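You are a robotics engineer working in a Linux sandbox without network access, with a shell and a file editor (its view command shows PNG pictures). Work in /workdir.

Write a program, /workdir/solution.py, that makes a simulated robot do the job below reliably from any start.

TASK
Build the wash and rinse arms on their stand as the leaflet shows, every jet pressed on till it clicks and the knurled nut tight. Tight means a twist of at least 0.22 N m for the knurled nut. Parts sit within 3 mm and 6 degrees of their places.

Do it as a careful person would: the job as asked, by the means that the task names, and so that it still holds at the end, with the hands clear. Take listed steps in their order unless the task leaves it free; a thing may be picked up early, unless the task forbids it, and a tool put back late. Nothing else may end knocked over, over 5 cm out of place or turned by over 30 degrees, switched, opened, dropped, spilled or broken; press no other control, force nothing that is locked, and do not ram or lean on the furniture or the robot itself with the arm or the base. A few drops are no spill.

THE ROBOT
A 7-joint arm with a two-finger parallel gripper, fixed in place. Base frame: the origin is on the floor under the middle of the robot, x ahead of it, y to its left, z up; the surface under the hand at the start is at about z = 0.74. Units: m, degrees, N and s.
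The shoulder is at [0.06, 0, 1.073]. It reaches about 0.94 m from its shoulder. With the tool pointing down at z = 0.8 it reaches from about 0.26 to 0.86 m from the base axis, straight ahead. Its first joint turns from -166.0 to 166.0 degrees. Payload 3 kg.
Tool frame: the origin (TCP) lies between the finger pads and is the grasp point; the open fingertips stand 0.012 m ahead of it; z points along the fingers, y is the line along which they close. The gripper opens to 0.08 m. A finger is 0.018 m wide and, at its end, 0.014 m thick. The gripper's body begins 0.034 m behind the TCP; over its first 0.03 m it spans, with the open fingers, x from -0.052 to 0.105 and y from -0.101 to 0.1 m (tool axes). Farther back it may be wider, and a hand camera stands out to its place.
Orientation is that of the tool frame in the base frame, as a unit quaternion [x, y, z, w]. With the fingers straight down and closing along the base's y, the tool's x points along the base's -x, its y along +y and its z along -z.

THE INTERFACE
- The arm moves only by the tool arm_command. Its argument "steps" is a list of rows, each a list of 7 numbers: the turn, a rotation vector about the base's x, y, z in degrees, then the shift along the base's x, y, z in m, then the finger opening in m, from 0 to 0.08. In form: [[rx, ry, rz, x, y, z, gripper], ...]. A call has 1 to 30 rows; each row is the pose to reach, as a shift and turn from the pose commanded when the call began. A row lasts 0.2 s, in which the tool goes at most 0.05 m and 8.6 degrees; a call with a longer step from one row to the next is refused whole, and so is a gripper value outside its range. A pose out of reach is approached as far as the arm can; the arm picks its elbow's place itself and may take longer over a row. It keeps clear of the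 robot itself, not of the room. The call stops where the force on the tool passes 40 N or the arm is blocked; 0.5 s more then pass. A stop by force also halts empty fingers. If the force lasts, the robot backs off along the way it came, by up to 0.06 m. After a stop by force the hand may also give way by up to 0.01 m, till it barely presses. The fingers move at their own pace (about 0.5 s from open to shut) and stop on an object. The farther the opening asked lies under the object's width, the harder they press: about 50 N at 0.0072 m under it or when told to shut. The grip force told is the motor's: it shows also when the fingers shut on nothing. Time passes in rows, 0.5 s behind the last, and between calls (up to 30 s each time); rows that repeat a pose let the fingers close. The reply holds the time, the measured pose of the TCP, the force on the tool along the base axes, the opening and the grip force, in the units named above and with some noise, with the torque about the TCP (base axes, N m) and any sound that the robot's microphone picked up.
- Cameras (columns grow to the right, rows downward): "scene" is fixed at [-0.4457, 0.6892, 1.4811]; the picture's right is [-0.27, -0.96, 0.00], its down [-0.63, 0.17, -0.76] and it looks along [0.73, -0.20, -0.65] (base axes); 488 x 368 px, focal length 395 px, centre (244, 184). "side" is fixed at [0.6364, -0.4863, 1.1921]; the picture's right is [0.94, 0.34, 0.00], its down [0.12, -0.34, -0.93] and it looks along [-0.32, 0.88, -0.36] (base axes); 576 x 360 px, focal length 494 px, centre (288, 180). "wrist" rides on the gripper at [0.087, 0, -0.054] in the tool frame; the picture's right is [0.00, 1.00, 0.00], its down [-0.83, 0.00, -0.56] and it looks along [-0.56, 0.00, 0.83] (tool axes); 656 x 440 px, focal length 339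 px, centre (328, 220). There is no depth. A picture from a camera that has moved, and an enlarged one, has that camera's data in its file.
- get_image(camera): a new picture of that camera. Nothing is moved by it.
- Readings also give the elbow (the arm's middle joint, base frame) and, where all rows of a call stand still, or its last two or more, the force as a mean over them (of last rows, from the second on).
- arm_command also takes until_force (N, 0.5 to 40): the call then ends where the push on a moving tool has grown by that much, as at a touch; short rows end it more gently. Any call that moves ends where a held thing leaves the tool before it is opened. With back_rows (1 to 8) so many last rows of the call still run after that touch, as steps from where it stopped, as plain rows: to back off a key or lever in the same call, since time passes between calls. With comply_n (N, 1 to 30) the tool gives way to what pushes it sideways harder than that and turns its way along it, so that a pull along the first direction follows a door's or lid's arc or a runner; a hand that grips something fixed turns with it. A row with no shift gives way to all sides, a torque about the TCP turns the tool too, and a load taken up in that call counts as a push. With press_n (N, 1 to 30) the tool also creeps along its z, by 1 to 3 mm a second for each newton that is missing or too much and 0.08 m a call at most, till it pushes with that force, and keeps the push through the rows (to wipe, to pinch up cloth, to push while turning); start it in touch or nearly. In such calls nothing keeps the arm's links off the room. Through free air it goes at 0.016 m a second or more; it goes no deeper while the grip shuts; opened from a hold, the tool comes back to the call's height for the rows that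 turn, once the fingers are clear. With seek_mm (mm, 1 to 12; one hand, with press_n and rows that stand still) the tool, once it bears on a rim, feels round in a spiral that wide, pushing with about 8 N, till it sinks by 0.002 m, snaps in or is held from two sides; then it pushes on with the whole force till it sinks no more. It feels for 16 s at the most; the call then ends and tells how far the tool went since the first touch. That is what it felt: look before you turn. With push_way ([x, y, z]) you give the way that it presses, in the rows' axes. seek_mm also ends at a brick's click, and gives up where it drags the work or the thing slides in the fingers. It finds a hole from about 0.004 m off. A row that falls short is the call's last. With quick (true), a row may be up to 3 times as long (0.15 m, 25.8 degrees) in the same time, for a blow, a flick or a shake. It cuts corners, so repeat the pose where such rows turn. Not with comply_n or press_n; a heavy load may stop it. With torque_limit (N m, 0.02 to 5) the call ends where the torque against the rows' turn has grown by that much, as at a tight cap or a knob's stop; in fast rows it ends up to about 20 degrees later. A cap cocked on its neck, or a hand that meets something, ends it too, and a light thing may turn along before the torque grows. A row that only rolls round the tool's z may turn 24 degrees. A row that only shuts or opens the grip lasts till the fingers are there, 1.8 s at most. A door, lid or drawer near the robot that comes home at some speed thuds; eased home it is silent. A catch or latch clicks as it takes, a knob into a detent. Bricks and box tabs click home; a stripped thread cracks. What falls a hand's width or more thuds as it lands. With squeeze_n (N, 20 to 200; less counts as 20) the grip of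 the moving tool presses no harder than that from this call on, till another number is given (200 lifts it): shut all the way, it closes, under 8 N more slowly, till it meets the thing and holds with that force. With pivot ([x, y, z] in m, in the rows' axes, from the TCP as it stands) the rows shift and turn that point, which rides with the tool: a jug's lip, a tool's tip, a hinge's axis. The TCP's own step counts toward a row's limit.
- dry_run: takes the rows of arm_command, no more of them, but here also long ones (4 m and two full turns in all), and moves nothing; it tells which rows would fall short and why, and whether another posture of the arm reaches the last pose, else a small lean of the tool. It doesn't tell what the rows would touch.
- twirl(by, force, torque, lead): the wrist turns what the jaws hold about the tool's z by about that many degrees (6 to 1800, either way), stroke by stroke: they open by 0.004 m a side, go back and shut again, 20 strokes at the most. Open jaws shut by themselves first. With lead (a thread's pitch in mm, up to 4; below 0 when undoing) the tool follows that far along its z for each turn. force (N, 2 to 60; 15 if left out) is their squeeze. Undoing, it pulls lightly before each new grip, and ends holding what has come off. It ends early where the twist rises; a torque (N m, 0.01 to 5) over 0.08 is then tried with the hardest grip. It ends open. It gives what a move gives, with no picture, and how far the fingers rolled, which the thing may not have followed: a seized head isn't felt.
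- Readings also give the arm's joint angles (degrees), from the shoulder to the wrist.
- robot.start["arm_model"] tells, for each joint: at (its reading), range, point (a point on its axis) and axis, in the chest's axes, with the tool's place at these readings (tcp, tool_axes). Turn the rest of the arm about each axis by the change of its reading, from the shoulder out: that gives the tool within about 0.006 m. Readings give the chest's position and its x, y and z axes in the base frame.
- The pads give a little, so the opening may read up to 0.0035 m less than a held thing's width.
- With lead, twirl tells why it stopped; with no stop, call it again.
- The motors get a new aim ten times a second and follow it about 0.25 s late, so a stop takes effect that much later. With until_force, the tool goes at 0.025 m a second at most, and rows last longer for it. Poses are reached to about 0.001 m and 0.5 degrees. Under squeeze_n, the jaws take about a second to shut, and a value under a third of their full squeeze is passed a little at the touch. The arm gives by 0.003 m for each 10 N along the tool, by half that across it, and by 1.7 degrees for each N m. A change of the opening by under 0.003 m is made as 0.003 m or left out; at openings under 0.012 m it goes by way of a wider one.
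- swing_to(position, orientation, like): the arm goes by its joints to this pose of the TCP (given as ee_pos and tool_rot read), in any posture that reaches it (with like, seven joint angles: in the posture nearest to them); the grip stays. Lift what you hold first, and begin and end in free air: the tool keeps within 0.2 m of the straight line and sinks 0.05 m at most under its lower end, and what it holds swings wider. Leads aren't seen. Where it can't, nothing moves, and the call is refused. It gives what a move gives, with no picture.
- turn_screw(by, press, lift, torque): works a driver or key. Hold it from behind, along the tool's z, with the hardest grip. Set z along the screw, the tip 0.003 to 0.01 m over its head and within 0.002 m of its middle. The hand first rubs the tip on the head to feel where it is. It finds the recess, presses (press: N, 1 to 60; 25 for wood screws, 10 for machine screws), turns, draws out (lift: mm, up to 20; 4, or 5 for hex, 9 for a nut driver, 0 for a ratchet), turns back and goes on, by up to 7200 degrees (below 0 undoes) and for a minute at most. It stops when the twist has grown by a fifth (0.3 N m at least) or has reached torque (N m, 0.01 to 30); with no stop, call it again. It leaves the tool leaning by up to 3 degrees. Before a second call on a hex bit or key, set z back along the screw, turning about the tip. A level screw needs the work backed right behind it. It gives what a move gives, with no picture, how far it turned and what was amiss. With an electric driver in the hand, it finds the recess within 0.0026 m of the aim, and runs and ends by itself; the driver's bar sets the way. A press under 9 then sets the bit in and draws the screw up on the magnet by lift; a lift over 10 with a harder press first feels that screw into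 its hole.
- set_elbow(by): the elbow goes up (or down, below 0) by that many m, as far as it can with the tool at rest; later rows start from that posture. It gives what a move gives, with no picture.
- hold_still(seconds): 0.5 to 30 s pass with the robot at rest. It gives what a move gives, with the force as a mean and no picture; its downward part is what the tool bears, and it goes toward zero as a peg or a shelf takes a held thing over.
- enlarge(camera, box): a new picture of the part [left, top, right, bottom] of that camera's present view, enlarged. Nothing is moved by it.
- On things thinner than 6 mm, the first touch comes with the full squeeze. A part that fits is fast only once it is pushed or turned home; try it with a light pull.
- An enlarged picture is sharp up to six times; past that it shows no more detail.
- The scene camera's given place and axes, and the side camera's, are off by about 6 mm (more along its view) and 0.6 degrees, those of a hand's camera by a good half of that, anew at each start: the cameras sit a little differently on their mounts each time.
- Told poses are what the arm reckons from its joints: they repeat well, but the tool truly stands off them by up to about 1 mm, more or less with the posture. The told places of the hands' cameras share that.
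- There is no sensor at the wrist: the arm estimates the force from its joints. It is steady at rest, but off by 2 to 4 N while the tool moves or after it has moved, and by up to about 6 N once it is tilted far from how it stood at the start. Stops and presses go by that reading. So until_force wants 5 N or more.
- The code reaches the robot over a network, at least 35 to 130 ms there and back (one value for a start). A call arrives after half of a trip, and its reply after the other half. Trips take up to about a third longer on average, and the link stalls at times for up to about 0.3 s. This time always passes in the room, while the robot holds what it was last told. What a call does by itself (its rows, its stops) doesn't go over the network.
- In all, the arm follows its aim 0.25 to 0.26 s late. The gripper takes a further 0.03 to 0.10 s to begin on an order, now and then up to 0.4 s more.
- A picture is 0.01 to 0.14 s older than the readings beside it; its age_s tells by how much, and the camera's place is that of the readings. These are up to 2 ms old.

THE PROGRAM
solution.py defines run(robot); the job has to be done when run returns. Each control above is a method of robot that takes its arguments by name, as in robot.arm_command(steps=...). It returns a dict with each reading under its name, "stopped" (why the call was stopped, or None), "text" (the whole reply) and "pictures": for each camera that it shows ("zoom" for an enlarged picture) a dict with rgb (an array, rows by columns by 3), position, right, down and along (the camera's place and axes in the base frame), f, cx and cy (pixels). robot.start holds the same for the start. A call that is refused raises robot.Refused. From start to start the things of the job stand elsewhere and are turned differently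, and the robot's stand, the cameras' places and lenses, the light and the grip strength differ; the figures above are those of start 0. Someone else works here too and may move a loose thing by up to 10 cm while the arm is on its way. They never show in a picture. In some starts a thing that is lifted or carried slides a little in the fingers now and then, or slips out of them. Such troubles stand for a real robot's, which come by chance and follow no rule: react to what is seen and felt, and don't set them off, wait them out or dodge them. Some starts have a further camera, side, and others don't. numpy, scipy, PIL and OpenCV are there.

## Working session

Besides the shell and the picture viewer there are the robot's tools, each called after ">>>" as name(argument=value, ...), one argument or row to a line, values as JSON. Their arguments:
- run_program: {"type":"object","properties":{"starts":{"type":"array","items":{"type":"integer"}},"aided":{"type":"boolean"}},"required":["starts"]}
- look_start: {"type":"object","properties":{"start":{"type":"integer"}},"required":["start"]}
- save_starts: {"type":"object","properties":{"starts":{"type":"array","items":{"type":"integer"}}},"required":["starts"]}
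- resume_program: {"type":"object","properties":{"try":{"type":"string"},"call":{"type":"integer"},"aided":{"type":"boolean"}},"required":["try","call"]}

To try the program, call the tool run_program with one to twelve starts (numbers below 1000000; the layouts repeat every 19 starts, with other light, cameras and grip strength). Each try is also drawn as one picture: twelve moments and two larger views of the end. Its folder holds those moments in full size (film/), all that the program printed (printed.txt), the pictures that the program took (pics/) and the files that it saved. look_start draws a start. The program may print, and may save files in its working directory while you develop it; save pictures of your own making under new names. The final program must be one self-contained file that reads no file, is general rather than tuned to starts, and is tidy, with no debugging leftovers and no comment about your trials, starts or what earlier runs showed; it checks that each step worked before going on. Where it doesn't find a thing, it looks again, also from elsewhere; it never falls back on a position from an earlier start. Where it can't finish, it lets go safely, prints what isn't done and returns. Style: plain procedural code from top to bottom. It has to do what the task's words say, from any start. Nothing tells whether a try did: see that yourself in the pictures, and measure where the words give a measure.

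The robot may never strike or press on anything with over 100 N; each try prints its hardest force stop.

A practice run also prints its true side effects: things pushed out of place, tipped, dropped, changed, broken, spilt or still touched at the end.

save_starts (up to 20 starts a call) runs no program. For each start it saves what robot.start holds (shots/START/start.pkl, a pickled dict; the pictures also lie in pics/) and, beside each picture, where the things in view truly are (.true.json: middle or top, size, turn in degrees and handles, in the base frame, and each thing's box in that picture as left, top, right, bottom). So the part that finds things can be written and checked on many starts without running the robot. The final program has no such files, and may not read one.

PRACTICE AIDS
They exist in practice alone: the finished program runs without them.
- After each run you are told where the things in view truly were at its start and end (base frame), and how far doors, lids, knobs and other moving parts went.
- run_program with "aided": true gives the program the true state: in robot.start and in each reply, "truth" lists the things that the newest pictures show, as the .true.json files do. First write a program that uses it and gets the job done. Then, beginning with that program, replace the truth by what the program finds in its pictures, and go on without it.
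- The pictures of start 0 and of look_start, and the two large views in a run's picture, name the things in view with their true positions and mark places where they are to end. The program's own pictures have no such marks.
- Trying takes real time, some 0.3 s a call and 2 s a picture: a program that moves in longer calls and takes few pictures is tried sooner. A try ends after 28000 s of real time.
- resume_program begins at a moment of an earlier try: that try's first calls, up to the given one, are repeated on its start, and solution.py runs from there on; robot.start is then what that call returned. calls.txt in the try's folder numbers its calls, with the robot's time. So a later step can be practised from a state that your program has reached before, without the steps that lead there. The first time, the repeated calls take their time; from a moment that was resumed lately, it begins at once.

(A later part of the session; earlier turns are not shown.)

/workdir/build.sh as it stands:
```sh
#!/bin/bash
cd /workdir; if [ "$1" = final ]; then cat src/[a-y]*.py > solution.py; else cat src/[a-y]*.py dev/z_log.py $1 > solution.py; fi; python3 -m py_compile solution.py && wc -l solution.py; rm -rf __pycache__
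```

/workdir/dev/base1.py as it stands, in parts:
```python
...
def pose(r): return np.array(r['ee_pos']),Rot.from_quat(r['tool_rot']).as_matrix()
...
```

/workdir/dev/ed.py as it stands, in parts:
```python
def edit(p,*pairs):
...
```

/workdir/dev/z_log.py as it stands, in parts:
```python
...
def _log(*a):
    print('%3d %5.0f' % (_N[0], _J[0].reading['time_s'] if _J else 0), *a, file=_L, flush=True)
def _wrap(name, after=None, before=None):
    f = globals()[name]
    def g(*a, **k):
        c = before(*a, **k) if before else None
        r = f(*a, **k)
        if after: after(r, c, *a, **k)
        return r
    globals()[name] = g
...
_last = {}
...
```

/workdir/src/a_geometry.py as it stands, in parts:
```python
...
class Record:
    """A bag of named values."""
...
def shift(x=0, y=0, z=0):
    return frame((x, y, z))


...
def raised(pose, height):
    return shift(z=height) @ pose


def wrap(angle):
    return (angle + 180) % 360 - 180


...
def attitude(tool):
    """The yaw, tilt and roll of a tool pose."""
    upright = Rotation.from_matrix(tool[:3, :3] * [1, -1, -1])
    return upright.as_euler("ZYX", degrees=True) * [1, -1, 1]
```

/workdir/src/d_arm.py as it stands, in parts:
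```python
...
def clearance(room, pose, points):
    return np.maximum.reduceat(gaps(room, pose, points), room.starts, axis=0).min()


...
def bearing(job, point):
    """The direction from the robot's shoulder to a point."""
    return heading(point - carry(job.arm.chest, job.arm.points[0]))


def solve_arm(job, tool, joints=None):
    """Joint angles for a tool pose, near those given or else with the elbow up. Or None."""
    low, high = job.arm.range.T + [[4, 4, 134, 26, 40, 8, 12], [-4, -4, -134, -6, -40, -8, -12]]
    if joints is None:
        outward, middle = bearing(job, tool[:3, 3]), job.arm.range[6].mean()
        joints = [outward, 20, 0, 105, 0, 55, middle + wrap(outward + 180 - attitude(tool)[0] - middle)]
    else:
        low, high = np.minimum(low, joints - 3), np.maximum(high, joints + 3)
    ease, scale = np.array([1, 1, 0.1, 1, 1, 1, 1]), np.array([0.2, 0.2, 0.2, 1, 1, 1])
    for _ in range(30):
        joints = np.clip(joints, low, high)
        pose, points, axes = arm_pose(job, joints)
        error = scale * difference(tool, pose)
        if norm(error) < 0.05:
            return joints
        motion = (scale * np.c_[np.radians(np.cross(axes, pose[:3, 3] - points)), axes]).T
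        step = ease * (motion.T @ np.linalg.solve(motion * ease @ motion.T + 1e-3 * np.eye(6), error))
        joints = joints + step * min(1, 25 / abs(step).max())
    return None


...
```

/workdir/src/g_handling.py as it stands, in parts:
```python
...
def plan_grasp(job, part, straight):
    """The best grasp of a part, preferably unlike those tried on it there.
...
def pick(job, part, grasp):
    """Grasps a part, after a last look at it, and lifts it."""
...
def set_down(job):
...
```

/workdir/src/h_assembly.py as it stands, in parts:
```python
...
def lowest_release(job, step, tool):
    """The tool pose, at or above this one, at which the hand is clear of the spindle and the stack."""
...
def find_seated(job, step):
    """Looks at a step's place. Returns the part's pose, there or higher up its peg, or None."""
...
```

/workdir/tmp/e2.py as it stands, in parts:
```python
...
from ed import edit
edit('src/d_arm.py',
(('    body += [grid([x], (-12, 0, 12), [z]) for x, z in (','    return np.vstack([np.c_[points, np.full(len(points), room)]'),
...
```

```bash
cd /workdir; cat src/f_parts.py src/g_handling.py
```

```text
# ---------------------------------------------------------------- finding the parts

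def obstacles(job, without=None):
    things = built(job) + job.furniture
    things += [(part.model, part.pose) for part in job.loose if part is not without and part.exact]
    solids = []
    for model, pose in things:
        solids += [thinned(solid) for solid in placed(model, pose)]
    for part in job.loose:
        if part is not without and not part.exact:
            reach = part.model.radius + 4
            solids.append(carry(part.pose, lathe([(reach, 0), (reach, part.model.half + 3)], corners=10)))
    return solids


def surface(job, points):
    """The height of the table, mat, pedestal or stand's foot under each point."""
    height = np.full(np.shape(points)[:-1], job.table)
    for model, pose in job.furniture[1:] + [(STAND, job.stand)]:
        for solid in model.solids[:2]:
            over = (abs(carry(inv(pose), points)[..., :2]) < solid.max(0)[:2]).all(-1)
            height = np.maximum(height, over * carry(pose, solid)[:, 2].max())
    return height


def in_sight(job, room, tool, target, beyond):
    """Whether the camera's line of sight is free from beyond that far off the target."""
    eye = (tool @ job.mount)[:3, 3]
    sight = np.linspace(target + beyond * unit(eye - target), eye, 24)
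    return clearance(room, np.eye(4), np.c_[sight, np.full(len(sight), 4)]) > 0


def go_look(job, target, distance, side, tilt, size=None):
    """Looks at a target from as near to the wanted viewpoint as the hand can get."""
    room, hand = make_room(job, obstacles(job)), hand_points(job.opening)
    changes = grid((0, 40, 80, 130), (0, -20, 20, -40, 40), (0, -15, 15, -30))
    for farther, aside, tipped in changes[np.argsort(norm(changes / (2, 1, 1), axis=1), kind="stable")]:
        tool = viewpoint(job, target, distance + farther, side + aside, tilt + tipped)
        if (in_sight(job, room, tool, target, 45) and clearance(room, tool, hand) > 15
                and reachable(job, room, tool) is not None and travel(job, tool)):
            return look(job, None if size is None else target, size)
    return []


def hide(views, things):
    for view in views:
        for model, pose in things:
            view.blind |= cover(view, placed(model, pose), 1)


def find_furniture(job, views, area):
    """The leaflet, by its lower edge, and the two mats."""
    behind = make_area(job.home, (-500, 500), (100, 420), 2.5)
    _, pose = spot_rim(views, grid((-210, 210), [0], [5.5]), behind, np.arange(-45, 45), 1)[0]
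    leaflet = fit(LEAFLET, pose, views, (20, 12, 6, 4, 2.5, 1.5), (20, 5, 0.01, 0.001, 0.001, 2), pose[:3, :3])
    job.furniture = [(LEAFLET, leaflet.pose)] + [thing for thing in job.furniture if thing[0] is PEDESTAL]
    hide(views, job.furniture[:1] + built(job))
    for _, pose in spot_rim(views, MAT.solids[0][[1, 3, 7, 5]], area, np.arange(0, 180, 2), 2):
        job.furniture.append((MAT, fit(MAT, pose, views, (6, 4, 2.5, 1.5), (5, 5, 0.01, 0.001, 0.001, 2)).pose))


def find_arm(model, views, area):
    middle, sketch = shift(z=8 + model.half), shape(model.solids, [(model.rim, 1)], floor=0)
    spots = spot_rim(views, carry(middle, model.rim), area, np.arange(0, 180, 2), 5)
    fits = [fit(sketch, pose @ middle, views, (6, 4, 2.5, 1.5), (8, 5, 4, 3, 4, 2), pose[:3, :3])
            for _, pose in spots]
    return max(fits, key=lambda found: found.score)


def tones(image):
    """Brightness, red less green and blue less green, as logarithms."""
    return np.log(image + 15.0) @ [[1 / 3, 1, 0], [1 / 3, -1, -1], [1 / 3, 0, 1]]


def table_maps(views, area, height):
    """Maps of the colour, of how it stands out from its surroundings, and of the edges."""
    backgrounds = []
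    for view in views:
        span = 52 * view.f * -view.pose[2, 2] / (view.pose[2, 3] - area.corner[2, 3])
        backgrounds.append(cv2.medianBlur(view.rgb, 2 * int(span / 2) + 1))
    images = [softened(view)[0] for view in views]
    contrast = [np.log((image + 15) / (background + 15.0)) for image, background in zip(images, backgrounds)]
    return Record(area=area, height=height, tone=mosaic(views, map(tones, images), area, height),
                  odd=np.minimum(norm(mosaic(views, contrast, area, height), axis=2) / 0.8, 1),
                  edges=edge_maps(views, area, height))


def spot_round(job, model, maps, count):
    """The places that are most like a round part in colour and outline, with a score each."""
    tint, spread = model.tint
    likeness = maps.odd * np.exp(-0.5 * (((maps.tone - job.table_tone - tint) / spread) ** 2).sum(2))
    radius = round(model.radius / maps.area.cell)
    steps = np.arange(-3 * radius, 3 * radius + 1) * maps.area.cell / model.radius
    offsets = steps + 1j * steps[:, None]
    disc, around = abs(offsets) < 1, abs(abs(offsets) - 2.35) < 0.65
    rim = (abs(abs(offsets) - 1.15) < 0.35) * np.exp(2j * np.angle(offsets))
    roundness = cv2.filter2D(maps.edges[0], -1, rim.real) + cv2.filter2D(maps.edges[1], -1, rim.imag)
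    score = (cv2.filter2D(likeness, -1, disc / disc.sum()) * np.maximum(roundness, 0) / abs(rim).sum()
             * np.exp(-3 * cv2.filter2D(maps.odd, -1, around / around.sum())))
    return [(score[row, column], carry(maps.area.corner, (column * maps.area.cell, row * maps.area.cell, 0)))
            for column, row in peaks(score, 4 * radius - 1, count)]


def beside(point, places):
    return any(norm((place - point)[:2]) < 15 for place in places)


def behind_leaflet(job, point):
    x, y, _ = carry(inv(job.furniture[0][1]), point)
    return abs(x) < 240 and y > 0


def list_parts(job, views):
    """Works out what lies where from views of the whole table."""
    area = make_area(job.home, (-600, 600), (-340, 420), 2.5)
    find_furniture(job, views, area)
    wanted = [model for model, _, _ in STEPS[job.done:]]
    known, job.loose = job.loose, []
    for model in (LONG_ARM, SHORT_ARM):
        if model in wanted:
            found = find_arm(model, views, area)
            job.loose.append(Record(model=model, pose=found.pose, exact=True, score=found.score))
            hide(views, [(model, found.pose)])
    maps = table_maps(views, make_area(job.home, (-600, 600), (-340, 420), 2), 14)
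    job.table_tone = np.median(maps.tone[maps.tone[..., 0] > 0], axis=0)
    for model in (RED_JET, BLUE_JET, NUT, BLACK_JET, WASHER, BUSH):
        spots = spot_round(job, model, maps, 10) if model in wanted else []
        before = [part.pose[:3, 3] for part in known if part.model is model]
        taken = [part.pose[:3, 3] for part in job.loose] + [place for kind, place in job.barren if kind is model]
        spots = [(score * (1 + 2 * beside(point, before)), point) for score, point in spots
                 if score > 0.012 and not beside(point, taken) and not behind_leaflet(job, point)]
        spots.sort(key=lambda spot: -spot[0])
        for score, point in spots[:wanted.count(model)]:
            point[2] = surface(job, point) + model.half + 8 * (model is WASHER)
            job.loose.append(Record(model=model, pose=frame(point), exact=False, score=score))


def survey(job):
    """Looks over the whole table, from other sides each time."""
    job.surveys += 1
    sides, views = np.array((-45, 0, 45)) + (-15, 0, 20)[job.surveys % 3], []
    for k, x in enumerate((-330, 0, 330)):
        for side in sides[::(-1) ** k]:
            views += go_look(job, carry(job.home, (x, 10, 0)), 430, side, 8)
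    list_parts(job, views)


def upright(model, pose):
    """The like pose of a turned part that has its y axis level and, if both ends are alike, z up."""
    if model.family == "arm":
        return pose
    if model.family == "collar" and lean(pose) > 90:
        pose = pose @ spin("x", 180)
    return frame(pose[:3, 3]) @ spin("z", heading(pose[:3, 2])) @ spin("y", lean(pose))


def first_guesses(job, part, looks, thorough):
    """Poses from which to start matching a part."""
    model, centre = part.model, part.pose[:3, 3]
    if model.family == "arm":
        return [part.pose] + [level(part.pose) @ shift(x) @ spin("x", roll) @ spin("y", pitch)
                              for x in (-5, 5) for roll in (-15, 0, 15) for pitch in (-2, 2)]
    area, spots = make_area(shift(*centre[:2], job.table), (-75, 75), (-75, 75), 1.5), [(0, centre)]
    for height in model.half + np.array((0, 4, 8, 16)):
        maps = table_maps([group[0] for group in looks], area, height)
        spots += [(score, point + (0, 0, height)) for score, point in spot_round(job, model, maps, 4)
                  if norm((point - centre)[:2]) < 22]
    points = [max(spots, key=lambda spot: spot[0])[1]]
    points += [np.r_[points[0][:2], surface(job, points[0]) + model.half], centre]
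    if thorough:
        points += list(np.r_[centre[:2], job.table + model.half] + grid((-8, 0, 8), (-8, 0, 8), (0, 8)))
    points = [point for k, point in enumerate(points) if all(norm(point - other) > 3 for other in points[:k])]
    return [frame(point) @ spin("z", yaw) @ spin("y", rest) for point in points for rest in model.rests
            for yaw in range(0, 360, 36 if 30 < rest < 180 else 90 if rest % 180 else 360)]


def match_part(job, part, looks, thorough):
    """The best match for a part in close views, and how far it leads a match that lies otherwise."""
    model, arm = part.model, part.model.family == "arm"
    views = sum(looks, []) if arm else [group[1] for group in looks]
    mats = [thing for thing in job.furniture if thing[0] is MAT]
    fits = [fit(model, guess, views, (5, 3.5, 2.2), (5, 5, 5, 15, 15, 15))
            for guess in first_guesses(job, part, looks, thorough)]
    fits = [fit(model, found.pose, views, (2, 1.5, 1, 0.7), (2, 2, 2, 10, 10, 10), others=mats)
            for found in sorted(fits, key=lambda found: -found.score)[:8]]
    for found in fits:
        found.pose = upright(model, found.pose)
        points = part_points(model, found.pose)[:, :3]
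        gap = np.min(points[:, 2] - surface(job, points))
        found.score -= 0.03 * np.clip(abs(gap) - 1.5, 0, 4) * (model is not WASHER)
    best = max(fits, key=lambda found: found.score)
    rivals = [found.score for found in fits if found.pose[:3, 2] @ best.pose[:3, 2] < 0.94
              and (model.family != "collar" or found.pose[:3, 2] @ best.pose[:3, 2] > -0.94)]
    return best, best.score - max(rivals, default=0)


def mistaken(job, model, pose, views):
    """Whether this is a jet with the colour of another kind."""
    if model.family != "jet":
        return False
    pixels = np.vstack([view.rgb[cover(view, placed(model, pose))] for view in views])
    hue = (np.median(tones(pixels), axis=0) - job.table_tone)[1:]
    return model is not min((BLACK_JET, RED_JET, BLUE_JET), key=lambda jet: norm(hue - jet.tint[0][1:]))


def examine(job, part):
    """Finds a loose part's exact pose from close by."""
    distance, size = (260, 170) if part.model.family == "arm" else (180, 70)
    looks, found = [], None
    for side, tilt in ((-50, -10), (50, 5), (130, 0), (-130, 0), (0, 20)):
        group = go_look(job, part.pose[:3, 3], distance, side + 7 * (job.surveys % 3), tilt, size)
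        looks += [group] * bool(group)
        if group and len(looks) > 1:
            found, lead = match_part(job, part, looks, False)
            if found.score < 0.5:
                found, lead = match_part(job, part, looks, True)
            if found.score > 0.4 and lead > 0.08 or found.score < 0.2 and len(looks) > 2:
                break
    if not found or found.score < 0.3 or mistaken(job, part.model, found.pose, looks[0]):
        job.barren.append((part.model, part.pose[:3, 3]))
        raise Setback(f"no {part.model.name} lies where one was seen")
    part.pose, part.exact = found.pose, True


# ---------------------------------------------------------------- taking and setting down

def work_left(model, tilt):
    """What it costs to leave a part at this lean: little if it then falls upright."""
    tilt = abs(wrap(tilt))
    if model.family == "collar":
        tilt = min(tilt, 180 - tilt)
    return tilt if tilt < 31 else 120 + abs(tilt - 90)


def grips(model):
    """Ways to close on a part: the frame between the fingers, the width, the line that they press
    on, and the cost of the grip."""
    width, middle = 2 * model.radius, shift(z=np.mean(model.flank))
    flank = grid([0], [0], np.linspace(min(model.flank), max(model.flank), 21))
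    if model.family == "arm":
        sides = [spin("z", yaw) @ shift(-model.hub - 16) for yaw in (0, 180)]
    else:
        sides = [middle @ spin("z", yaw) for yaw in range(0, 360, 15)]
    ways = [(side @ spin("y", -tilt), width, carry(side @ inv(middle), flank),
             abs(tilt) if abs(tilt) <= SLANT else 100 + work_left(model, tilt - np.clip(tilt, -27, 44)))
            for side in sides for tilt in range(-180, 180, 5)]
    if 90 in getattr(model, "rests", ()):
        ways += [(spin("x", end) @ spin("y", tilt), 2 * model.half, grid(np.linspace(-3, 3, 21), [0], [0]), 350)
                 for end in (90, -90) for tilt in range(0, 360, 10)]
    return ways


def near_room(job, point, without=None):
    """The obstacles that a hand at that point could meet."""
    return make_room(job, [solid for solid in obstacles(job, without) if norm(
        np.maximum(abs(solid.mean(0) - point) - np.ptp(solid, axis=0) / 2, 0)[:2]) < 300])


def holds(part, room, tool, width, line_pressed):
    """Ways to shift and open the hand at a grip so that it's clear and holds, each with a cost."""
    ahead = unit(np.cross(tool[:3, 1], (0, 0, -1)))
    up, found = np.cross(tool[:3, 1], ahead), []
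    for aside in (0, -2.5, 2.5, -5, 5):
        start = frame(aside * ahead) @ tool @ shift(z=-part.model.depth)
        for gap, extra in ((16, 0), (10, 6), (6, 20)):
            points = np.vstack([hand_points(width + gap), hand_points(width)])
            lift = lift_needed(room, start, points, up)
            pose = frame(lift * up) @ start
            pressed = carry(inv(pose) @ part.pose, line_pressed)
            outside = norm(np.maximum(abs(pressed[:, ::2] - (0, 2.5)) - (7.5, 8), 0), axis=1)
            overlap = np.mean(np.interp(outside, (0, 1.5, 3.2), (1, 0.4, 0.12), right=0)) * norm(pressed[-1] - pressed[0])
            if overlap > 0.6:
                found.append((30 / overlap + 1.5 * abs(aside) + lift + extra, pose, width + gap))
            if lift == 0 or lift > 30:
                break
    return sorted(found, key=lambda hold: hold[0])


def plan_grasp(job, part, straight):
    """The best grasp of a part, preferably unlike those tried on it there.

    Straight asks for one along its axis, where there is a choice.
    """
    room, options, best = near_room(job, part.pose[:3, 3], part), [], Record(cost=np.inf)
    ahead, centre = attitude(job.aim)[0], part.pose[:3, 3]
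    tried = [tool[:3, :3] for tool, place in job.tried if beside(centre, [place])]
    for grip, width, line_pressed, work in grips(part.model):
        tool = part.pose @ grip @ spin("x", 180)
        if tool[2, 2] < -0.55 and abs(tool[2, 1]) < 0.42:
            yaw, tilt, roll = attitude(tool)
            cost = work * (1 + 2 * straight) + abs(roll) / 2 + abs(tilt) / 10 + abs(wrap(yaw - ahead)) / 40
            cost += 60 * sum(np.sum(tool[:3, :3] * other) > 2.85 for other in tried)
            options += [(cost, work, tool, width, line_pressed)] * bool(tilt > -36)
    for cost, work, tool, width, line_pressed in sorted(options, key=lambda option: option[0]):
        if cost + 6 > best.cost:
            break
        if reachable(job, room, raised(tool @ shift(z=-10), 5)) is None:
            continue
        for extra, pose, opening in holds(part, room, tool, width, line_pressed)[:4]:
            blind = not in_sight(job, room, raised(pose, 35), centre, part.model.radius + 6)
            total = cost + extra + 150 * blind
            if total < best.cost and reachable(job, room, pose) is not None and accessible(job, raised(pose, 35)):
                best = Record(cost=total, tool=pose, opening=opening, width=width, ready=work < 100, blind=blind)
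    if best.cost == np.inf:
        raise Setback(f"the fingers can't get at the {part.model.name}")
    return best


def steer(job, goal):
    """The aim that brings the tool to a pose, given how far it stands off its aim now."""
    return frame(np.clip((job.aim - tool_pose(job))[:3, 3], -1.5, 1.5)) @ goal


def pick(job, part, grasp):
    """Grasps a part, after a last look at it, and lifts it."""
    model, pose = part.model, part.pose
    job.tried.append((grasp.tool, pose[:3, 3]))
    set_opening(job, grasp.opening)
    if not travel(job, raised(grasp.tool, 35)):
        raise Setback(f"there is no free way to the {model.name}")
    if not grasp.blind:
        views = look(job, pose[:3, 3], 130 if model.family == "arm" else 60)
        found = fit(model, pose, views[1:], (2.5, 1.5, 1, 0.7), (1.5, 1.5, 0.2, 0.5, 0.5, 0.5),
                    others=built(job) + [thing for thing in job.furniture if thing[0] is MAT])
        if found.score < 0.25:
            raise Setback(f"the {model.name} has been moved")
        pose = found.pose
    tool = frame((pose - part.pose)[:3, 3] * (1, 1, 0)) @ grasp.tool
    move(job, steer(job, raised(tool, 22)))
    if touch(job, steer(job, tool), 10, 4) and tool_pose(job)[2, 3] > tool[2, 3] + 2:
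        raise Setback(f"the fingers met something beside the {model.name}")
    set_opening(job, grasp.width - 11)
    width, pose = 1000 * job.reading["width"], inv(tool_pose(job)) @ pose
    if not -4 < width - grasp.width < 2.5:
        set_opening(job, grasp.opening)
        raise Setback(f"the fingers missed the {model.name}")
    job.loose.remove(part)
    if model is WASHER and part.pose[2, 3] > surface(job, part.pose[:3, 3]) + 7:
        job.furniture.append((PEDESTAL, level(part.pose)))
    job.held = Record(model=model, pose=shift(y=-pose[1, 3]) @ pose, width=width)
    move(job, raised(job.aim, 30), 10)


def check_grip(job, views):
    """Measures how the part really sits in the fingers, and masks it in the views."""
    held, tool = job.held, views[0].tool
    expected, axes = tool @ held.pose, tool[:3, :3]
    found = fit(held.model, expected, views[1:], (1.5, 1, 0.7, 0.5), (1, 0.4, 0.3, 0.7, 2, 1), axes)
    slid = [fit(held.model, nudge(expected, np.r_[axes @ (x, 0, z), tilt * axes[:, 1]]), views[1:],
                (3, 2, 1.2, 0.7, 0.5), (3, 0.4, 3, 0.7, 8, 1), axes)
            for x, z, tilt in grid((-3, 3), (-2, 2, 6), (-15, 0, 15))]
    found = max([found] + [other for other in slid if other.score > found.score + 0.06],
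                key=lambda other: other.score)
    held.pose = inv(tool) @ found.pose
    hide(views, [(held.model, found.pose)])
    return found.score > 0.25


def look_at_grip(job):
    return look(job, (job.aim @ job.held.pose)[:3, 3], 2.6 * getattr(job.held.model, "hub", 13 + job.held.model.radius / 2))


def free_spots(job, model):
    """Places on the mats that are clear of other things and well within reach, the nearest first."""
    spots = np.vstack([carry(pose, grid(np.arange(-60, 61, 20), np.arange(-130, 131, 20), [8]))
                       for kind, pose in job.furniture if kind is MAT])
    taken = np.vstack([part_points(part.model, part.pose)[:, :2] for part in job.loose]
                      + [[pose[:2, 3] for kind, pose in job.furniture if kind is PEDESTAL] + [(0, 0)]])
    crowding = np.maximum(45 + model.radius - norm(spots[:, None, :2] - taken, axis=2).min(1), 0)
    stretch = np.maximum(abs(norm((spots - carry(job.arm.chest, job.arm.points[0]))[:, :2], axis=1) - 550) - 120, 0)
    cramp = np.maximum(ELBOW_ROOM - norm((spots - job.stand[:3, 3])[:, :2], axis=1), 0)
    return spots[np.argsort(norm((spots - job.aim[:3, 3])[:, :2], axis=1) + 20 * crowding + 6 * (stretch + cramp))]


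def plan_set_down(job):
    """The tool pose that leaves the held part on a mat, as near to upright as can be."""
    held, options = job.held, []
    part, hand = part_points(held.model, held.pose), hand_points(held.width + 10)
    for tilt in np.arange(-35, 56, 1.0):
        tool = pointing((0, 0, 0), 0, tilt)
        lowest = min(carry(tool, part[:, :3])[:, 2].min(), np.min(carry(tool, hand[:, :3])[:, 2] - hand[:, 3]))
        drop = carry(tool, part[:, :3])[:, 2].min() - lowest
        cost = work_left(held.model, lean(tool @ held.pose)) + 8 * drop + abs(tilt) / 10
        options.append((cost, shift(*-(tool @ held.pose)[:2, 3], 0.4 - lowest) @ tool))
    stance = min(options, key=lambda option: option[0])[1]
    turns = sorted(range(-180, 180, 20), key=abs)
    for spot in free_spots(job, held.model)[:60]:
        room = near_room(job, spot)
        for tool in (frame(spot) @ spin("z", attitude(job.aim)[0] + angle) @ stance for angle in turns):
            if (clearance(room, raised(tool, 4), np.vstack([hand, part])) > 3
                    and all(reachable(job, room, raised(tool, z)) is not None for z in (0, 30))
                    and accessible(job, raised(tool, 12))):
                return tool
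    raise Setback(f"there is no room to set the {held.model.name} down")


def release(job, gap=10):
    """Opens the fingers off the held part, and returns the part as it then lies."""
    held, job.held = job.held, None
    set_opening(job, held.width + gap)
    return Record(model=held.model, pose=tool_pose(job) @ held.pose, exact=False)


def set_down(job):
    check_grip(job, look_at_grip(job))
    tool = plan_set_down(job)
    if not travel(job, raised(tool, 12)):
        raise Setback(f"there is no free way to set the {job.held.model.name} down")
    touch(job, steer(job, tool), 7)
    part = release(job)
    part.pose = part.pose if part.model.family == "arm" else frame(part.pose[:3, 3])
    job.loose.append(part)
    move(job, raised(job.aim, 30), 10)
    return part


def grasp_cost(job, part):
    try:
        return plan_grasp(job, part, False).cost
    except Setback:
        return np.inf


def clear_way(job):
    """Moves those parts to a mat that would be harder to get at when their turn comes."""
    for part in list(job.loose):
        if part.model.family != "arm" and norm((part.pose - job.stand)[:2, 3]) < ELBOW_ROOM:
            examine(job, part)
            its_turn = max(k for k, step in enumerate(STEPS) if step[0] is part.model)
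            if grasp_cost(Record(**{**vars(job), "done": its_turn}), part) > grasp_cost(job, part) + 25:
                pick(job, part, plan_grasp(job, part, False))
                set_down(job)


def fetch(job, model, straight):
    """Gets a part of this kind into the fingers, standing it up first if need be."""
    parts = [part for part in job.loose if part.model is model]
    if not parts:
        raise Setback(f"no {model.name} is in sight")
    parts.sort(key=lambda part: norm((part.pose - job.stand)[:3, 3]))
    part = parts[job.setbacks % len(parts)]
    for _ in range(6):
        examine(job, part)
        grasp = plan_grasp(job, part, straight)
        pick(job, part, grasp)
        if grasp.ready:
            return
        part = set_down(job)
    raise Setback(f"the {model.name} won't stand up")
```

```bash
cd /workdir; cat src/h_assembly.py src/y_main.py
```

```text
# ---------------------------------------------------------------- building

def seat(job, step):
    """Where a step's part belongs, and how far above that it first meets its nipple or the spindle."""
    model, carrier, place = step
    return job.stand @ place_of(job, step), 8 if carrier else SPINDLE_TOP + model.half - place[2, 3]


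def sight_seat(job, step, views):
    """Brings the stand's pose, and that of the arm that carries a step's part, up to date."""
    if not track_stand(job, views):
        return False
    arm = step[1]
    if arm:
        pose, others = job.stand @ job.arms[arm.name], [thing for thing in built(job) if thing[0] is not arm]
        found = fit(arm, pose, views, (3, 2, 1.2, 0.7, 0.5), (0.5, 0.5, 0.2, 0.2, 0.05, 1), pose[:3, :3], others)
        if found.score < 0.25:
            return False
        job.arms[arm.name] = inv(job.stand) @ found.pose
    return True


def lowest_release(job, step, tool):
    """The tool pose, at or above this one, at which the hand is clear of the spindle and the stack."""
    model, carrier, _ = step
    if model.family in ("arm", "jet"):
        return tool
    tips = carry(tool, grid((-9, 9), [0], [12]))[:, 2].min()
    bottom = seat(job, step)[0][2, 3] - model.half
    return raised(tool, max(0, bottom + 1 - tips, job.table + SPINDLE_TOP - 29 - tool[2, 3]))


def plan_mount(job, step):
    """The turn of the held part about its axis at which the hand can best bring it to its place."""
    model, carrier, place = step
    held, (target, entry), room = job.held, seat(job, step), near_room(job, job.stand[:3, 3])
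    liked = heading((target - job.stand)[:3, 3]) if carrier else bearing(job, target[:3, 3]) + 180
    tools = {yaw: target @ spin("z", yaw) @ inv(held.pose)
             for yaw in range(0, 360, 180 if model.family == "arm" else 5)}
    for yaw, tool in sorted(tools.items(), key=lambda item: abs(wrap(attitude(item[1])[0] - liked))):
        low = lowest_release(job, step, tool)
        if (clearance(room, raised(low, 3), hand_points(held.width + 8)) > 0
                and reachable(job, room, tool) is not None and accessible(job, raised(tool, entry + 30))):
            return yaw
    return None


def thread_on(job, step, tool, entry):
    """Feels the held part's bore onto its peg. The tool pose is the one with the part in its place."""
    needed = 1.3 if step[0] is NUT else 4.5
    for offset in OFFSETS:
        aim = frame(level(tool)[:3, :2] @ offset) @ tool
        move(job, steer(job, raised(aim, entry + 3)), 8)
        touch(job, steer(job, raised(aim, entry - needed - 1)))
        if tool_pose(job)[2, 3] < aim[2, 3] + entry - needed:
            return aim
        move(job, raised(job.aim, 3))
    raise Setback(f"the {step[0].name} doesn't go on")


def mount(job, step):
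    """Carries the held part to its place, measures both, puts it on and lets go."""
    model = step[0]
    for attempt in range(4):
        yaw, (target, entry) = plan_mount(job, step), seat(job, step)
        if yaw is None or not travel(job, raised(target @ spin("z", yaw) @ inv(job.held.pose), entry + 30)):
            raise Setback(f"the {model.name} can't be put on as it is held")
        before, views = job.held.pose, look_at_grip(job)
        if not check_grip(job, views):
            raise Setback(f"the {model.name} sits oddly in the fingers")
        views = [views[0], look(job, raised(target, entry - model.half)[:3, 3], 70)[1]]
        hide(views, [(model, views[0].tool @ job.held.pose)])
        if not sight_seat(job, step, views):
            find_stand(job)
        elif norm(difference(job.held.pose, before)[3:]) < 4:
            break
    else:
        raise Setback(f"the place for the {model.name} isn't seen clearly")
    target, entry = seat(job, step)
    tool = target @ spin("z", yaw) @ inv(job.held.pose)
    job.sounds, job.offered = "", True
    tool = thread_on(job, step, tool, entry)
    if model.family == "jet":
        touch(job, raised(tool, -4), 10, 1)
    elif model is not NUT:
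        touch(job, steer(job, raised(lowest_release(job, step, tool), 0.5)), 10, 4)
    release(job, 8)
    move(job, raised(job.aim, 25), 10)


def clicked(job):
    return "snap" in job.sounds


def press_jet(job, step):
    """Presses a jet with the shut fingertips, harder and harder, till it clicks.

    To keep the jet straight the hand yields sideways, makes up for the way in which the robot's arm
    gives, and follows the short arm, which tips when it is pressed beyond its rest.
    """
    top, room = carry(seat(job, step)[0], (0, 0, step[0].half + 12)), near_room(job, job.stand[:3, 3])
    for angle in sorted(range(-180, 180, 15), key=abs):
        tip = pointing(top, attitude(job.aim)[0] + angle)
        if clearance(room, tip, hand_points(0)) > 0 and travel(job, raised(tip, 15)):
            break
    else:
        raise Setback(f"the fingers can't get at the {step[0].name}")
    set_opening(job, 0)
    move(job, steer(job, raised(tip, 4)))
    follow(job, [job.aim] * 3)
    unloaded, force = np.array(job.reading["mean force"]), np.zeros(3)
    giving = spin("z", bearing(job, top))[:2, 0]
    tipping = unit((top - job.stand[:3, 3])[:2]) * (step[1] is SHORT_ARM and abs(step[2][0, 3]) > 84)
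    for stage in range(14):
        deeper = np.clip((PRESS + 3 * job.setbacks - force[2]) / 4, 0, 3)
        aside = np.clip(0.13 * force[:2], -1.2, 1.2) - 0.15 * deeper * giving + 2.1 * (stage in (1, 2)) * tipping
        goal = shift(*aside, -deeper) @ job.aim
        if follow(job, [goal] * 4) or clicked(job) or tool_pose(job)[2, 3] < tip[2, 3] - 7:
            break
        force = job.reading["mean force"] - unloaded
    move(job, raised(tip, 15), 5)
    if not clicked(job):
        raise Setback(f"the {step[0].name} doesn't click")


def find_seated(job, step):
    """Looks at a step's place. Returns the part's pose, there or higher up its peg, or None."""
    model, (target, entry) = step[0], seat(job, step)
    arm, looks = model.family == "arm", []
    for side in (-35, 45, 130):
        group = go_look(job, target[:3, 3], 260 if arm else 180, side, 10, 170 if arm or entry > 40 else 80)
        if not sight_seat(job, step, group):
            continue
        looks.append(group if arm else group[1:])
        target = seat(job, step)[0]
        fits = [fit(model, raised(target, z), sum(looks, []), (2.5, 1.5, 1, 0.7), (0.3, 0.3, 2, 1.5, 1.5, 1),
                    others=built(job)) for z in np.arange(0, entry + 2, 3)]
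        found = max(fits, key=lambda found: found.score)
        if found.score > 0.33 and len(looks) > 1 or found.score > 0.5 and clicked(job):
            return found.pose
    return None


def sits_right(job, step, pose):
    """Whether a part is in its place. A jet that has clicked only has to be on the right nipple."""
    error, latched = difference(pose, seat(job, step)[0]), step[0].family == "jet" and clicked(job)
    return norm(error[:3]) < 8 if latched else norm(error[:3]) < 2.8 and norm(error[3:]) < 5


def tighten_nut(job, step):
    """Runs the nut down its thread till it is seated and takes the torque."""
    tight, target = False, seat(job, step)[0]
    for _ in range(9):
        pose = find_seated(job, step)
        if pose is None:
            break
        height = pose[2, 3] - target[2, 3]
        if tight and height < 1.5:
            return
        set_opening(job, 2 * NUT.radius + 12)
        tool = pointing(carry(seat(job, step)[0], (0, 0, height + np.mean(NUT.flank) + NUT.depth)),
                        bearing(job, target[:3, 3]) + 180)
        if not travel(job, raised(tool, 25)) or touch(job, steer(job, tool), 12, 4):
            raise Setback("the fingers can't get at the nut")
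        job.reading = job.robot.twirl(by=1080, force=15, torque=TORQUE, lead=1.5)
        job.aim, job.opening = tool_pose(job), min(1000 * job.reading["width"], 80)
        tight = "torque asked for" in (job.reading["stopped"] or "")
        move(job, raised(job.aim, 25), 10)
    raise Setback("the nut doesn't come tight")


def build_step(job, step):
    """Fetches a step's part, puts it on and checks that it sits in its place."""
    model = step[0]
    pose = find_seated(job, step) if job.offered else None
    if pose is None and not (model.family == "jet" and clicked(job)):
        fetch(job, model, job.setbacks > 0)
        mount(job, step)
    elif pose is not None and model is not NUT and not sits_right(job, step, pose):
        part = Record(model=model, pose=pose, exact=True)
        job.loose.append(part)
        pick(job, part, plan_grasp(job, part, True))
        mount(job, step)
    if model.family == "jet" and not clicked(job):
        press_jet(job, step)
    if model is NUT:
        tighten_nut(job, step)
    pose = find_seated(job, step)
    if pose is None or not sits_right(job, step, pose):
        raise Setback(f"the {model.name} doesn't sit in its place")
    if model.family == "arm":
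        job.arms[model.name] = inv(job.stand) @ pose


def back_off(job):
    """Lifts the hand clear of the stand and empties it. A part that won't come along is let go."""
    if job.stand is not None and norm((job.aim - job.stand)[:2, 3]) < 200:
        clear = at_height(job.aim, max(job.aim[2, 3], job.table + 135))
        if touch(job, clear, 15, 5) and job.held:
            release(job)
    if job.held:
        set_down(job)


def leave(job):
    """Ends with the hand empty and clear. At worst a held part is lowered and left where it is."""
    try:
        back_off(job)
    except (Setback, job.robot.Refused):
        if job.held:
            touch(job, at_height(job.aim, job.table), 7, 4)
            release(job)
    if job.stand is not None:
        glide(job, route(job, job.aim, aloft(job, job.aim, UPRIGHT)) or [raised(job.aim, 40)])


# ---------------------------------------------------------------- the job

def begin(robot):
    """The record of all that is known about the robot and the table."""
    model, start = robot.start["arm_model"], robot.start
    axes = Rotation.from_matrix(np.transpose(model["tool_axes"])).as_matrix()
    arm = Record(at=np.array(model["at"]), range=np.array(model["range"]), points=1000 * np.array(model["point"]),
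                 axes=unit(np.array(model["axis"])), chest=frame(1000 * np.array(start["chest position"])),
                 tool=frame(1000 * np.array(model["tcp"]), axes))
    job = Record(robot=robot, arm=arm, reading=start, opening=80.0, held=None, sounds="",
                 table=TABLE, told_error=np.zeros(6), stand=None, home=None, furniture=[], loose=[], barren=[], tried=[],
                 done=0, offered=False, surveys=0, setbacks=0,
                 arms={model.name: place for model, _, place in STEPS if model.family == "arm"})
    job.aim = tool_pose(job)
    job.mount = job.told_mount = inv(job.aim) @ make_view(start["pictures"]["wrist"]).told
    return job


def run(robot):
    job = begin(robot)
    while job.done < len(STEPS) and job.setbacks < 10:
        try:
            if job.home is None:
                start_up(job)
                survey(job)
            elif job.setbacks:
                back_off(job)
                set_opening(job, 50)
                find_stand(job)
                survey(job)
            if job.done == 0 and job.setbacks < 4:
                clear_way(job)
            build_step(job, STEPS[job.done])
            job.done += 1
            job.setbacks, job.barren, job.tried, job.sounds, job.offered = 0, [], [], "", False
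        except (Setback, robot.Refused) as trouble:
            print(f"Step {job.done + 1}: {trouble}")
            job.setbacks += 1
    try:
        leave(job)
    except (Setback, robot.Refused) as trouble:
        print(trouble)
    left = [model.name for model, _, _ in STEPS[job.done:]]
    print("Not done: " + ", ".join(left) if left else "All parts are on, and the nut is tight.")
```

```bash
cd /workdir; cat dev/z_log.py; cat dev/x32.py; cat dev/ed.py; cat show.sh resume.sh; ls runs | tail -12; nproc
```

```text
import pickle as _pickle, time as _time, traceback as _tb
_L = open('log.txt', 'w'); _J = []; _N = [0, 0]
np.set_printoptions(suppress=True, precision=1, linewidth=200)
def _log(*a):
    print('%3d %5.0f' % (_N[0], _J[0].reading['time_s'] if _J else 0), *a, file=_L, flush=True)
def _wrap(name, after=None, before=None):
    f = globals()[name]
    def g(*a, **k):
        c = before(*a, **k) if before else None
        r = f(*a, **k)
        if after: after(r, c, *a, **k)
        return r
    globals()[name] = g
def _rel(p): return (inv(_J[0].stand) @ p)[:3, 3]
def _pic(tag, views, items):
    ims = []
    for v in views:
        im = v.rgb[:, :, ::-1].copy()
        for k, (m, p) in enumerate(items):
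            b, v.blind = v.blind, np.zeros_like(v.blind)
            P, _ = outline(m, p, v, 5); v.blind = b
            for u in project(v, P): cv2.circle(im, (int(u[0]*8-4), int(u[1]*8-4)), 5, [(0,255,255),(255,0,255),(0,255,0)][k%3], -1, cv2.LINE_AA, 3)
        ims.append(im)
    _N[1] += 1
    if ims: cv2.imwrite('d%03d_%s.jpg' % (_N[1], tag.replace(' ', '_')), np.hstack(ims))
    return 'd%03d' % _N[1]
class _Robot:
    def __init__(s, r): s._r = r; s.start = r.start; s.Refused = r.Refused
    def __getattr__(s, n):
        f = getattr(s._r, n)
        def g(**k):
            _N[0] += 1; r = f(**k)
            if r.get('heard') or r.get('stopped'): _log('   <', n, r.get('heard') or '', (r.get('stopped') or '').split('; the comm')[0].replace('the force on the tool changed by as much as was asked', 'touch').replace('stopped in ', '')[:70], 'z%.1f' % (1000*r['ee_pos'][2]-_J[0].table), r['wrist_force'], r.get('fingers rolled', ''))
            return r
        return g
_fits = []
_wrap('fit', lambda r, c, m, p, v, *a, **k: (_fits.append((m, p, v, r)), _fits.__delitem__(slice(0, -40))))
_wrap('begin', lambda r, c, *a: _J.append(r))
_wrap('calibrate', lambda r, c, job, *a: _log('cal', job.stand[:3, 3], '%.1f' % heading(job.stand[:3, 0]), difference(job.mount, job.told_mount)))
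_wrap('survey', lambda r, c, job: _log('survey', ' '.join('%s(%.0f,%.0f|%.2f)' % (p.model.name[:3], *_rel(p.pose)[:2], p.score) for p in job.loose)))
_last = {}
def _m(r, c, job, part, looks, th): _last['m'] = (r, looks); _log(' match', part.model.name, len(looks), th, '%.2f+%.2f' % (r[0].score, r[1]), _rel(r[0].pose), 'lean %.0f' % lean(r[0].pose), _pic('match', [g[1] for g in looks[-2:]], [(part.model, r[0].pose)]) if r[0].score < .5 else '')
_wrap('match_part', _m)
_wrap('plan_grasp', lambda r, c, job, part, s: _log(' grasp cost %.0f' % r.cost, attitude(r.tool), (inv(r.tool) @ part.pose)[:3, 3], 'open %.0f' % r.opening, r.ready, 'BLIND' * r.blind, job.done, 'cpu %.1f' % (_time.process_time() - c)), lambda *a: _time.process_time())
_wrap('pick', lambda r, c, job, part, g: _log(' picked sc %.2f' % _fits[-1][3].score, difference(_fits[-1][3].pose, part.pose), 'w %.1f' % job.held.width))
def _g(r, c, job, views):
    tight = _fits[-19][3].score; best = max(f[3].score for f in _fits[-18:])
    _log(' grip %.2f/%.2f' % (tight, best), difference(job.held.pose, c), _pic('grip', views[1:], [(job.held.model, views[0].tool @ job.held.pose)]))
_wrap('check_grip', _g, lambda job, v: job.held.pose)
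def _s(r, c, job, step, views):
    t = seat(job, step)[0]
    if job.held: _log(' seat', r, ' '.join('%.2f' % f[3].score for f in _fits[-(3 if step[1] else 2):]), difference(t, c), _pic('seat', views[1:], built(job)))
_wrap('sight_seat', _s, lambda job, step, v: seat(job, step)[0])
_wrap('thread_on', lambda r, c, job, step, tool, e: _log(' threaded at', (inv(level(tool)) @ r)[:2, 3], 'yaw', attitude(tool)))
_wrap('plan_set_down', lambda r, c, job: _log(' set down', _rel(r), attitude(r), 'lean %.0f' % lean(r @ job.held.pose), 'cpu %.1f' % (_time.process_time() - c)), lambda *a: _time.process_time())
_wrap('release', None, lambda job, *a: _log(' release z%.1f' % (tool_pose(job)[2, 3] - job.table), job.reading['wrist_force'], np.round(job.reading['joint angles'])))
def _f(r, c, job, step):
    if r is None: _log(' seated None', _pic('none', _fits[-1][2][-2:], [(step[0], seat(job, step)[0])]))
    else:
        sc = [f[3].score for f in _fits if f[3].pose is r][0]
        _log(' seated %.2f' % sc, difference(r, seat(job, step)[0]), _pic('seated', _fits[-1][2][-1:], [(step[0], r)]))
_wrap('find_seated', _f)
_wrap('follow', lambda r, c, job, path, **k: job.opening == 0 and len(path) == 4 and _last.setdefault('p', []).append('%.0f/%.0f' % (job.reading['wrist_force'][2], norm(job.reading['wrist_force'][:2]))))
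_wrap('press_jet', lambda r, c, *a: _log(' press', *_last.pop('p', [])))
_wrap('search_stand', lambda r, c, job: _log('stand found', job.stand[:3, 3], '%.2f' % max(f[3].score for f in _fits[-25:])))
_M = {k: v for k, v in globals().items() if isinstance(v, Record) and hasattr(v, 'solids')}
def _dump(job, step):
    _log('STEP', job.done + 1, step[0].name, step[2][:3, 3])
    def plain(o):
        if isinstance(o, Record):
            k = next((k for k, v in _M.items() if v is o), None)
            return {'_model': k} if k else {'_rec': {a: plain(b) for a, b in vars(o).items() if a not in ('robot', 'reading')}}
        return type(o)(plain(x) for x in o) if type(o) in (list, tuple) else o
    _pickle.dump(plain(job), open('job%d.pkl' % _N[0], 'wb'))
def _undump(o):
    if isinstance(o, dict) and ('_model' in o or '_rec' in o): return _M[o['_model']] if '_model' in o else Record(**{a: _undump(b) for a, b in o['_rec'].items()})
    return type(o)(_undump(x) for x in o) if type(o) in (list, tuple) else o
_wrap('build_step', None, _dump)
_wrap('swing', lambda r, c, job, t: _log('  swing', r, c, 'to', np.round(job.reading['joint angles'])), lambda job, t: np.round(job.reading['joint angles']))
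_wrap('track_stand', lambda r, c, job, v: (not r or _fits[-2][3].score < .42 or norm(difference(job.stand, c)[:2]) > 2) and _log('  track', r, '%.2f' % _fits[-1 - r][3].score, len(v), difference(_fits[-1][3].pose, c)), lambda job, v: job.stand)
_wrap('travel', lambda r, c, job, g: (_time.process_time() - c > 1.5 or not r and _last.get('t') != _N[0]) and not _last.update(t=_N[0]) and _log('  travel', r, _rel(g), attitude(g), np.round(job.reading['joint angles']), 'cpu %.1f' % (_time.process_time() - c)), lambda *a: _time.process_time())
_init = Setback.__init__
def _sb(s, why): _init(s, why); _log('SETBACK', why)
Setback.__init__ = _sb
_run = run
def run(robot):
    try: _run(_Robot(robot))
    except Exception: _log(_tb.format_exc()); print(_tb.format_exc()[-900:])
    _log('END cpu %.0f' % _time.process_time())
_rng=np.random.default_rng(); _glide=glide
def glide(job, path):
    if job.held and len(path) > 6 and _rng.random() < (0.25 if job.done >= 2 else 0.1):
        k = int(_rng.integers(2, len(path) + 1))
        if k > 12: _glide(job, path[:k - 8])
        part = path[max(k - 8, 0) if k > 12 else 0:k]
        rows = [[float(v) for v in (*c[3:], *c[:3] / 1000, job.opening / 1000)] for c in (difference(p, job.aim) for p in part)]
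        for r in rows[-2:]: r[6] = (job.held.width + 8) / 1000
        job.reading = job.robot.arm_command(steps=rows); job.aim = part[-1]; job.opening = job.held.width + 8
        _log('DROP', job.held.model.name, _rel(job.aim)); job.held = None
        raise Setback('dropped')
    _glide(job, path)
def edit(p,*pairs):
    p='/workdir/'+p; s=open(p).read()
    for a,b in pairs:
        if isinstance(a,tuple):
            i=s.index(a[0]); j=s.index(a[1],i) if a[1] else len(s); s=s[:i]+b+s[j:]
        else:
            assert a in s,(p,a); s=s.replace(a,b)
    open(p,'w').write(s)
#!/bin/bash
# show.sh run [before] [width] [lines] : setbacks with context
for d in /workdir/runs/$1 ; do [ -f $d/log.txt ] || continue; echo "== $(basename $d) $(tail -1 $d/log.txt)"; grep -B${2:-3} -e SETBACK -e Traceback $d/log.txt | grep -v -e "^--" -e " swing " -e survey | cut -c1-${3:-140} | head -${4:-16}; done
#!/bin/bash
# usage: resume.sh runfolder call  -> builds a dev solution that goes on from that STEP
cd /workdir; python3 - "$1" "$2" <<'P'
import sys,base64
b=base64.b64encode(open(f'runs/{sys.argv[1]}/job{sys.argv[2]}.pkl','rb').read()).decode()
open('tmp/resume.py','w').write(f"""
import base64
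def begin(robot):
    job = _undump(_pickle.loads(base64.b64decode('{b}'))); job.robot, job.reading = robot, robot.start
    _J.append(job); _N[0] = {sys.argv[2]}
    return job
""")
P
./build.sh "tmp/resume.py $3"
027_start5
027_start6
027_start7
027_start8
028_start17
028_start18
028_start20
028_start22
028_start26
028_start28
028_start31
028_start33
2
```

```bash
cd /workdir; cp -r src tmp/src_before_ctx; python3 - <<'P'
import sys; sys.path.insert(0,'dev')
from ed import edit
edit('src/d_arm.py',
('''def solve_arm(job, tool, joints=None):''',
'''def wrist_turn(job, tool):
    """About how far the last joint is from the middle of its range at a tool pose."""
    return wrap(bearing(job, tool[:3, 3]) + 180 - attitude(tool)[0] - job.arm.range[6].mean())


def wrist_strain(job, tool):
    """The cost of having the last joint near an end of its range."""
    return 3 * max(abs(wrist_turn(job, tool)) - 125, 0)


def solve_arm(job, tool, joints=None):'''),
('''        outward, middle = bearing(job, tool[:3, 3]), job.arm.range[6].mean()
        joints = [outward, 20, 0, 105, 0, 55, middle + wrap(outward + 180 - attitude(tool)[0] - middle)]
''','''        joints = [bearing(job, tool[:3, 3]), 20, 0, 105, 0, 55, job.arm.range[6].mean() + wrist_turn(job, tool)]
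'''))
edit('src/h_assembly.py',
('''    for yaw, tool in sorted(tools.items(), key=lambda item: abs(wrap(attitude(item[1])[0] - liked))):
        low = lowest_release(job, step, tool)
''','''    costs = {yaw: abs(wrap(attitude(tool)[0] - liked)) + wrist_strain(job, tool) for yaw, tool in tools.items()}
    for yaw in sorted(costs, key=costs.get):
        tool, low = tools[yaw], lowest_release(job, step, tools[yaw])
'''),
('''    job.sounds, job.offered = "", True
''','''    job.sounds = ""
'''),
('''    pose = find_seated(job, step) if job.offered else None
''','''    pose = find_seated(job, step) if job.lifted else None
'''))
edit('src/y_main.py',('offered','lifted'))
edit('src/g_handling.py',
('''    job.held = Record(model=model, pose=shift(y=-pose[1, 3]) @ pose, width=width)
''','''    job.held, job.lifted = Record(model=model, pose=shift(y=-pose[1, 3]) @ pose, width=width), True
'''),
('30 / overlap + 1.5','30 / overlap + 60 / overlap ** 2 + 1.5'),
('''            if (clearance(room, raised(tool, 4), np.vstack([hand, part])) > 3
''','''            if (not wrist_strain(job, tool) and clearance(room, raised(tool, 4), np.vstack([hand, part])) > 3
'''),
('''                pick(job, part, plan_grasp(job, part, False))
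                set_down(job)
''','''                pick(job, part, plan_grasp(job, part, False))
                set_down(job)
                job.lifted = False
'''))
P
cat > dev/x33.py <<'P'
_bs = build_step
def build_step(job, step):
    if not job.setbacks and (step[0].family != 'jet' or job.done in (2, 5, 8, 12, 15)):
        s0 = len(_log_scores); r = find_seated(job, step)
        _log('EMPTY', step[0].name, r is not None, ' '.join('%.2f' % s for s in _log_scores[s0:]))
    _bs(job, step)
_log_scores = []
_fs = find_seated
def _fitlog(r, c, m, p, v, reaches, *a, **k):
    if reaches == (2.5, 1.5, 1, 0.7) and a and a[0] == (0.3, 0.3, 2, 1.5, 1.5, 1):
        if _last.get('nv') == (_N[0], len(v)): _log_scores[-1] = max(_log_scores[-1], r.score)
        else: _log_scores.append(r.score)
        _last['nv'] = (_N[0], len(v))
_wrap('fit', _fitlog)
P
./build.sh dev/x33.py; grep -h " seated 0" runs/027*/log.txt | awk '{print $4}' | sort -n | awk '{a[NR]=$1} END{print NR, a[1],a[2],a[3],a[4],a[5],a[10],a[20],a[int(NR/2)]}'
```

```text
1745 solution.py
249 0.42 0.44 0.46 0.47 0.47 0.49 0.53 0.70
```

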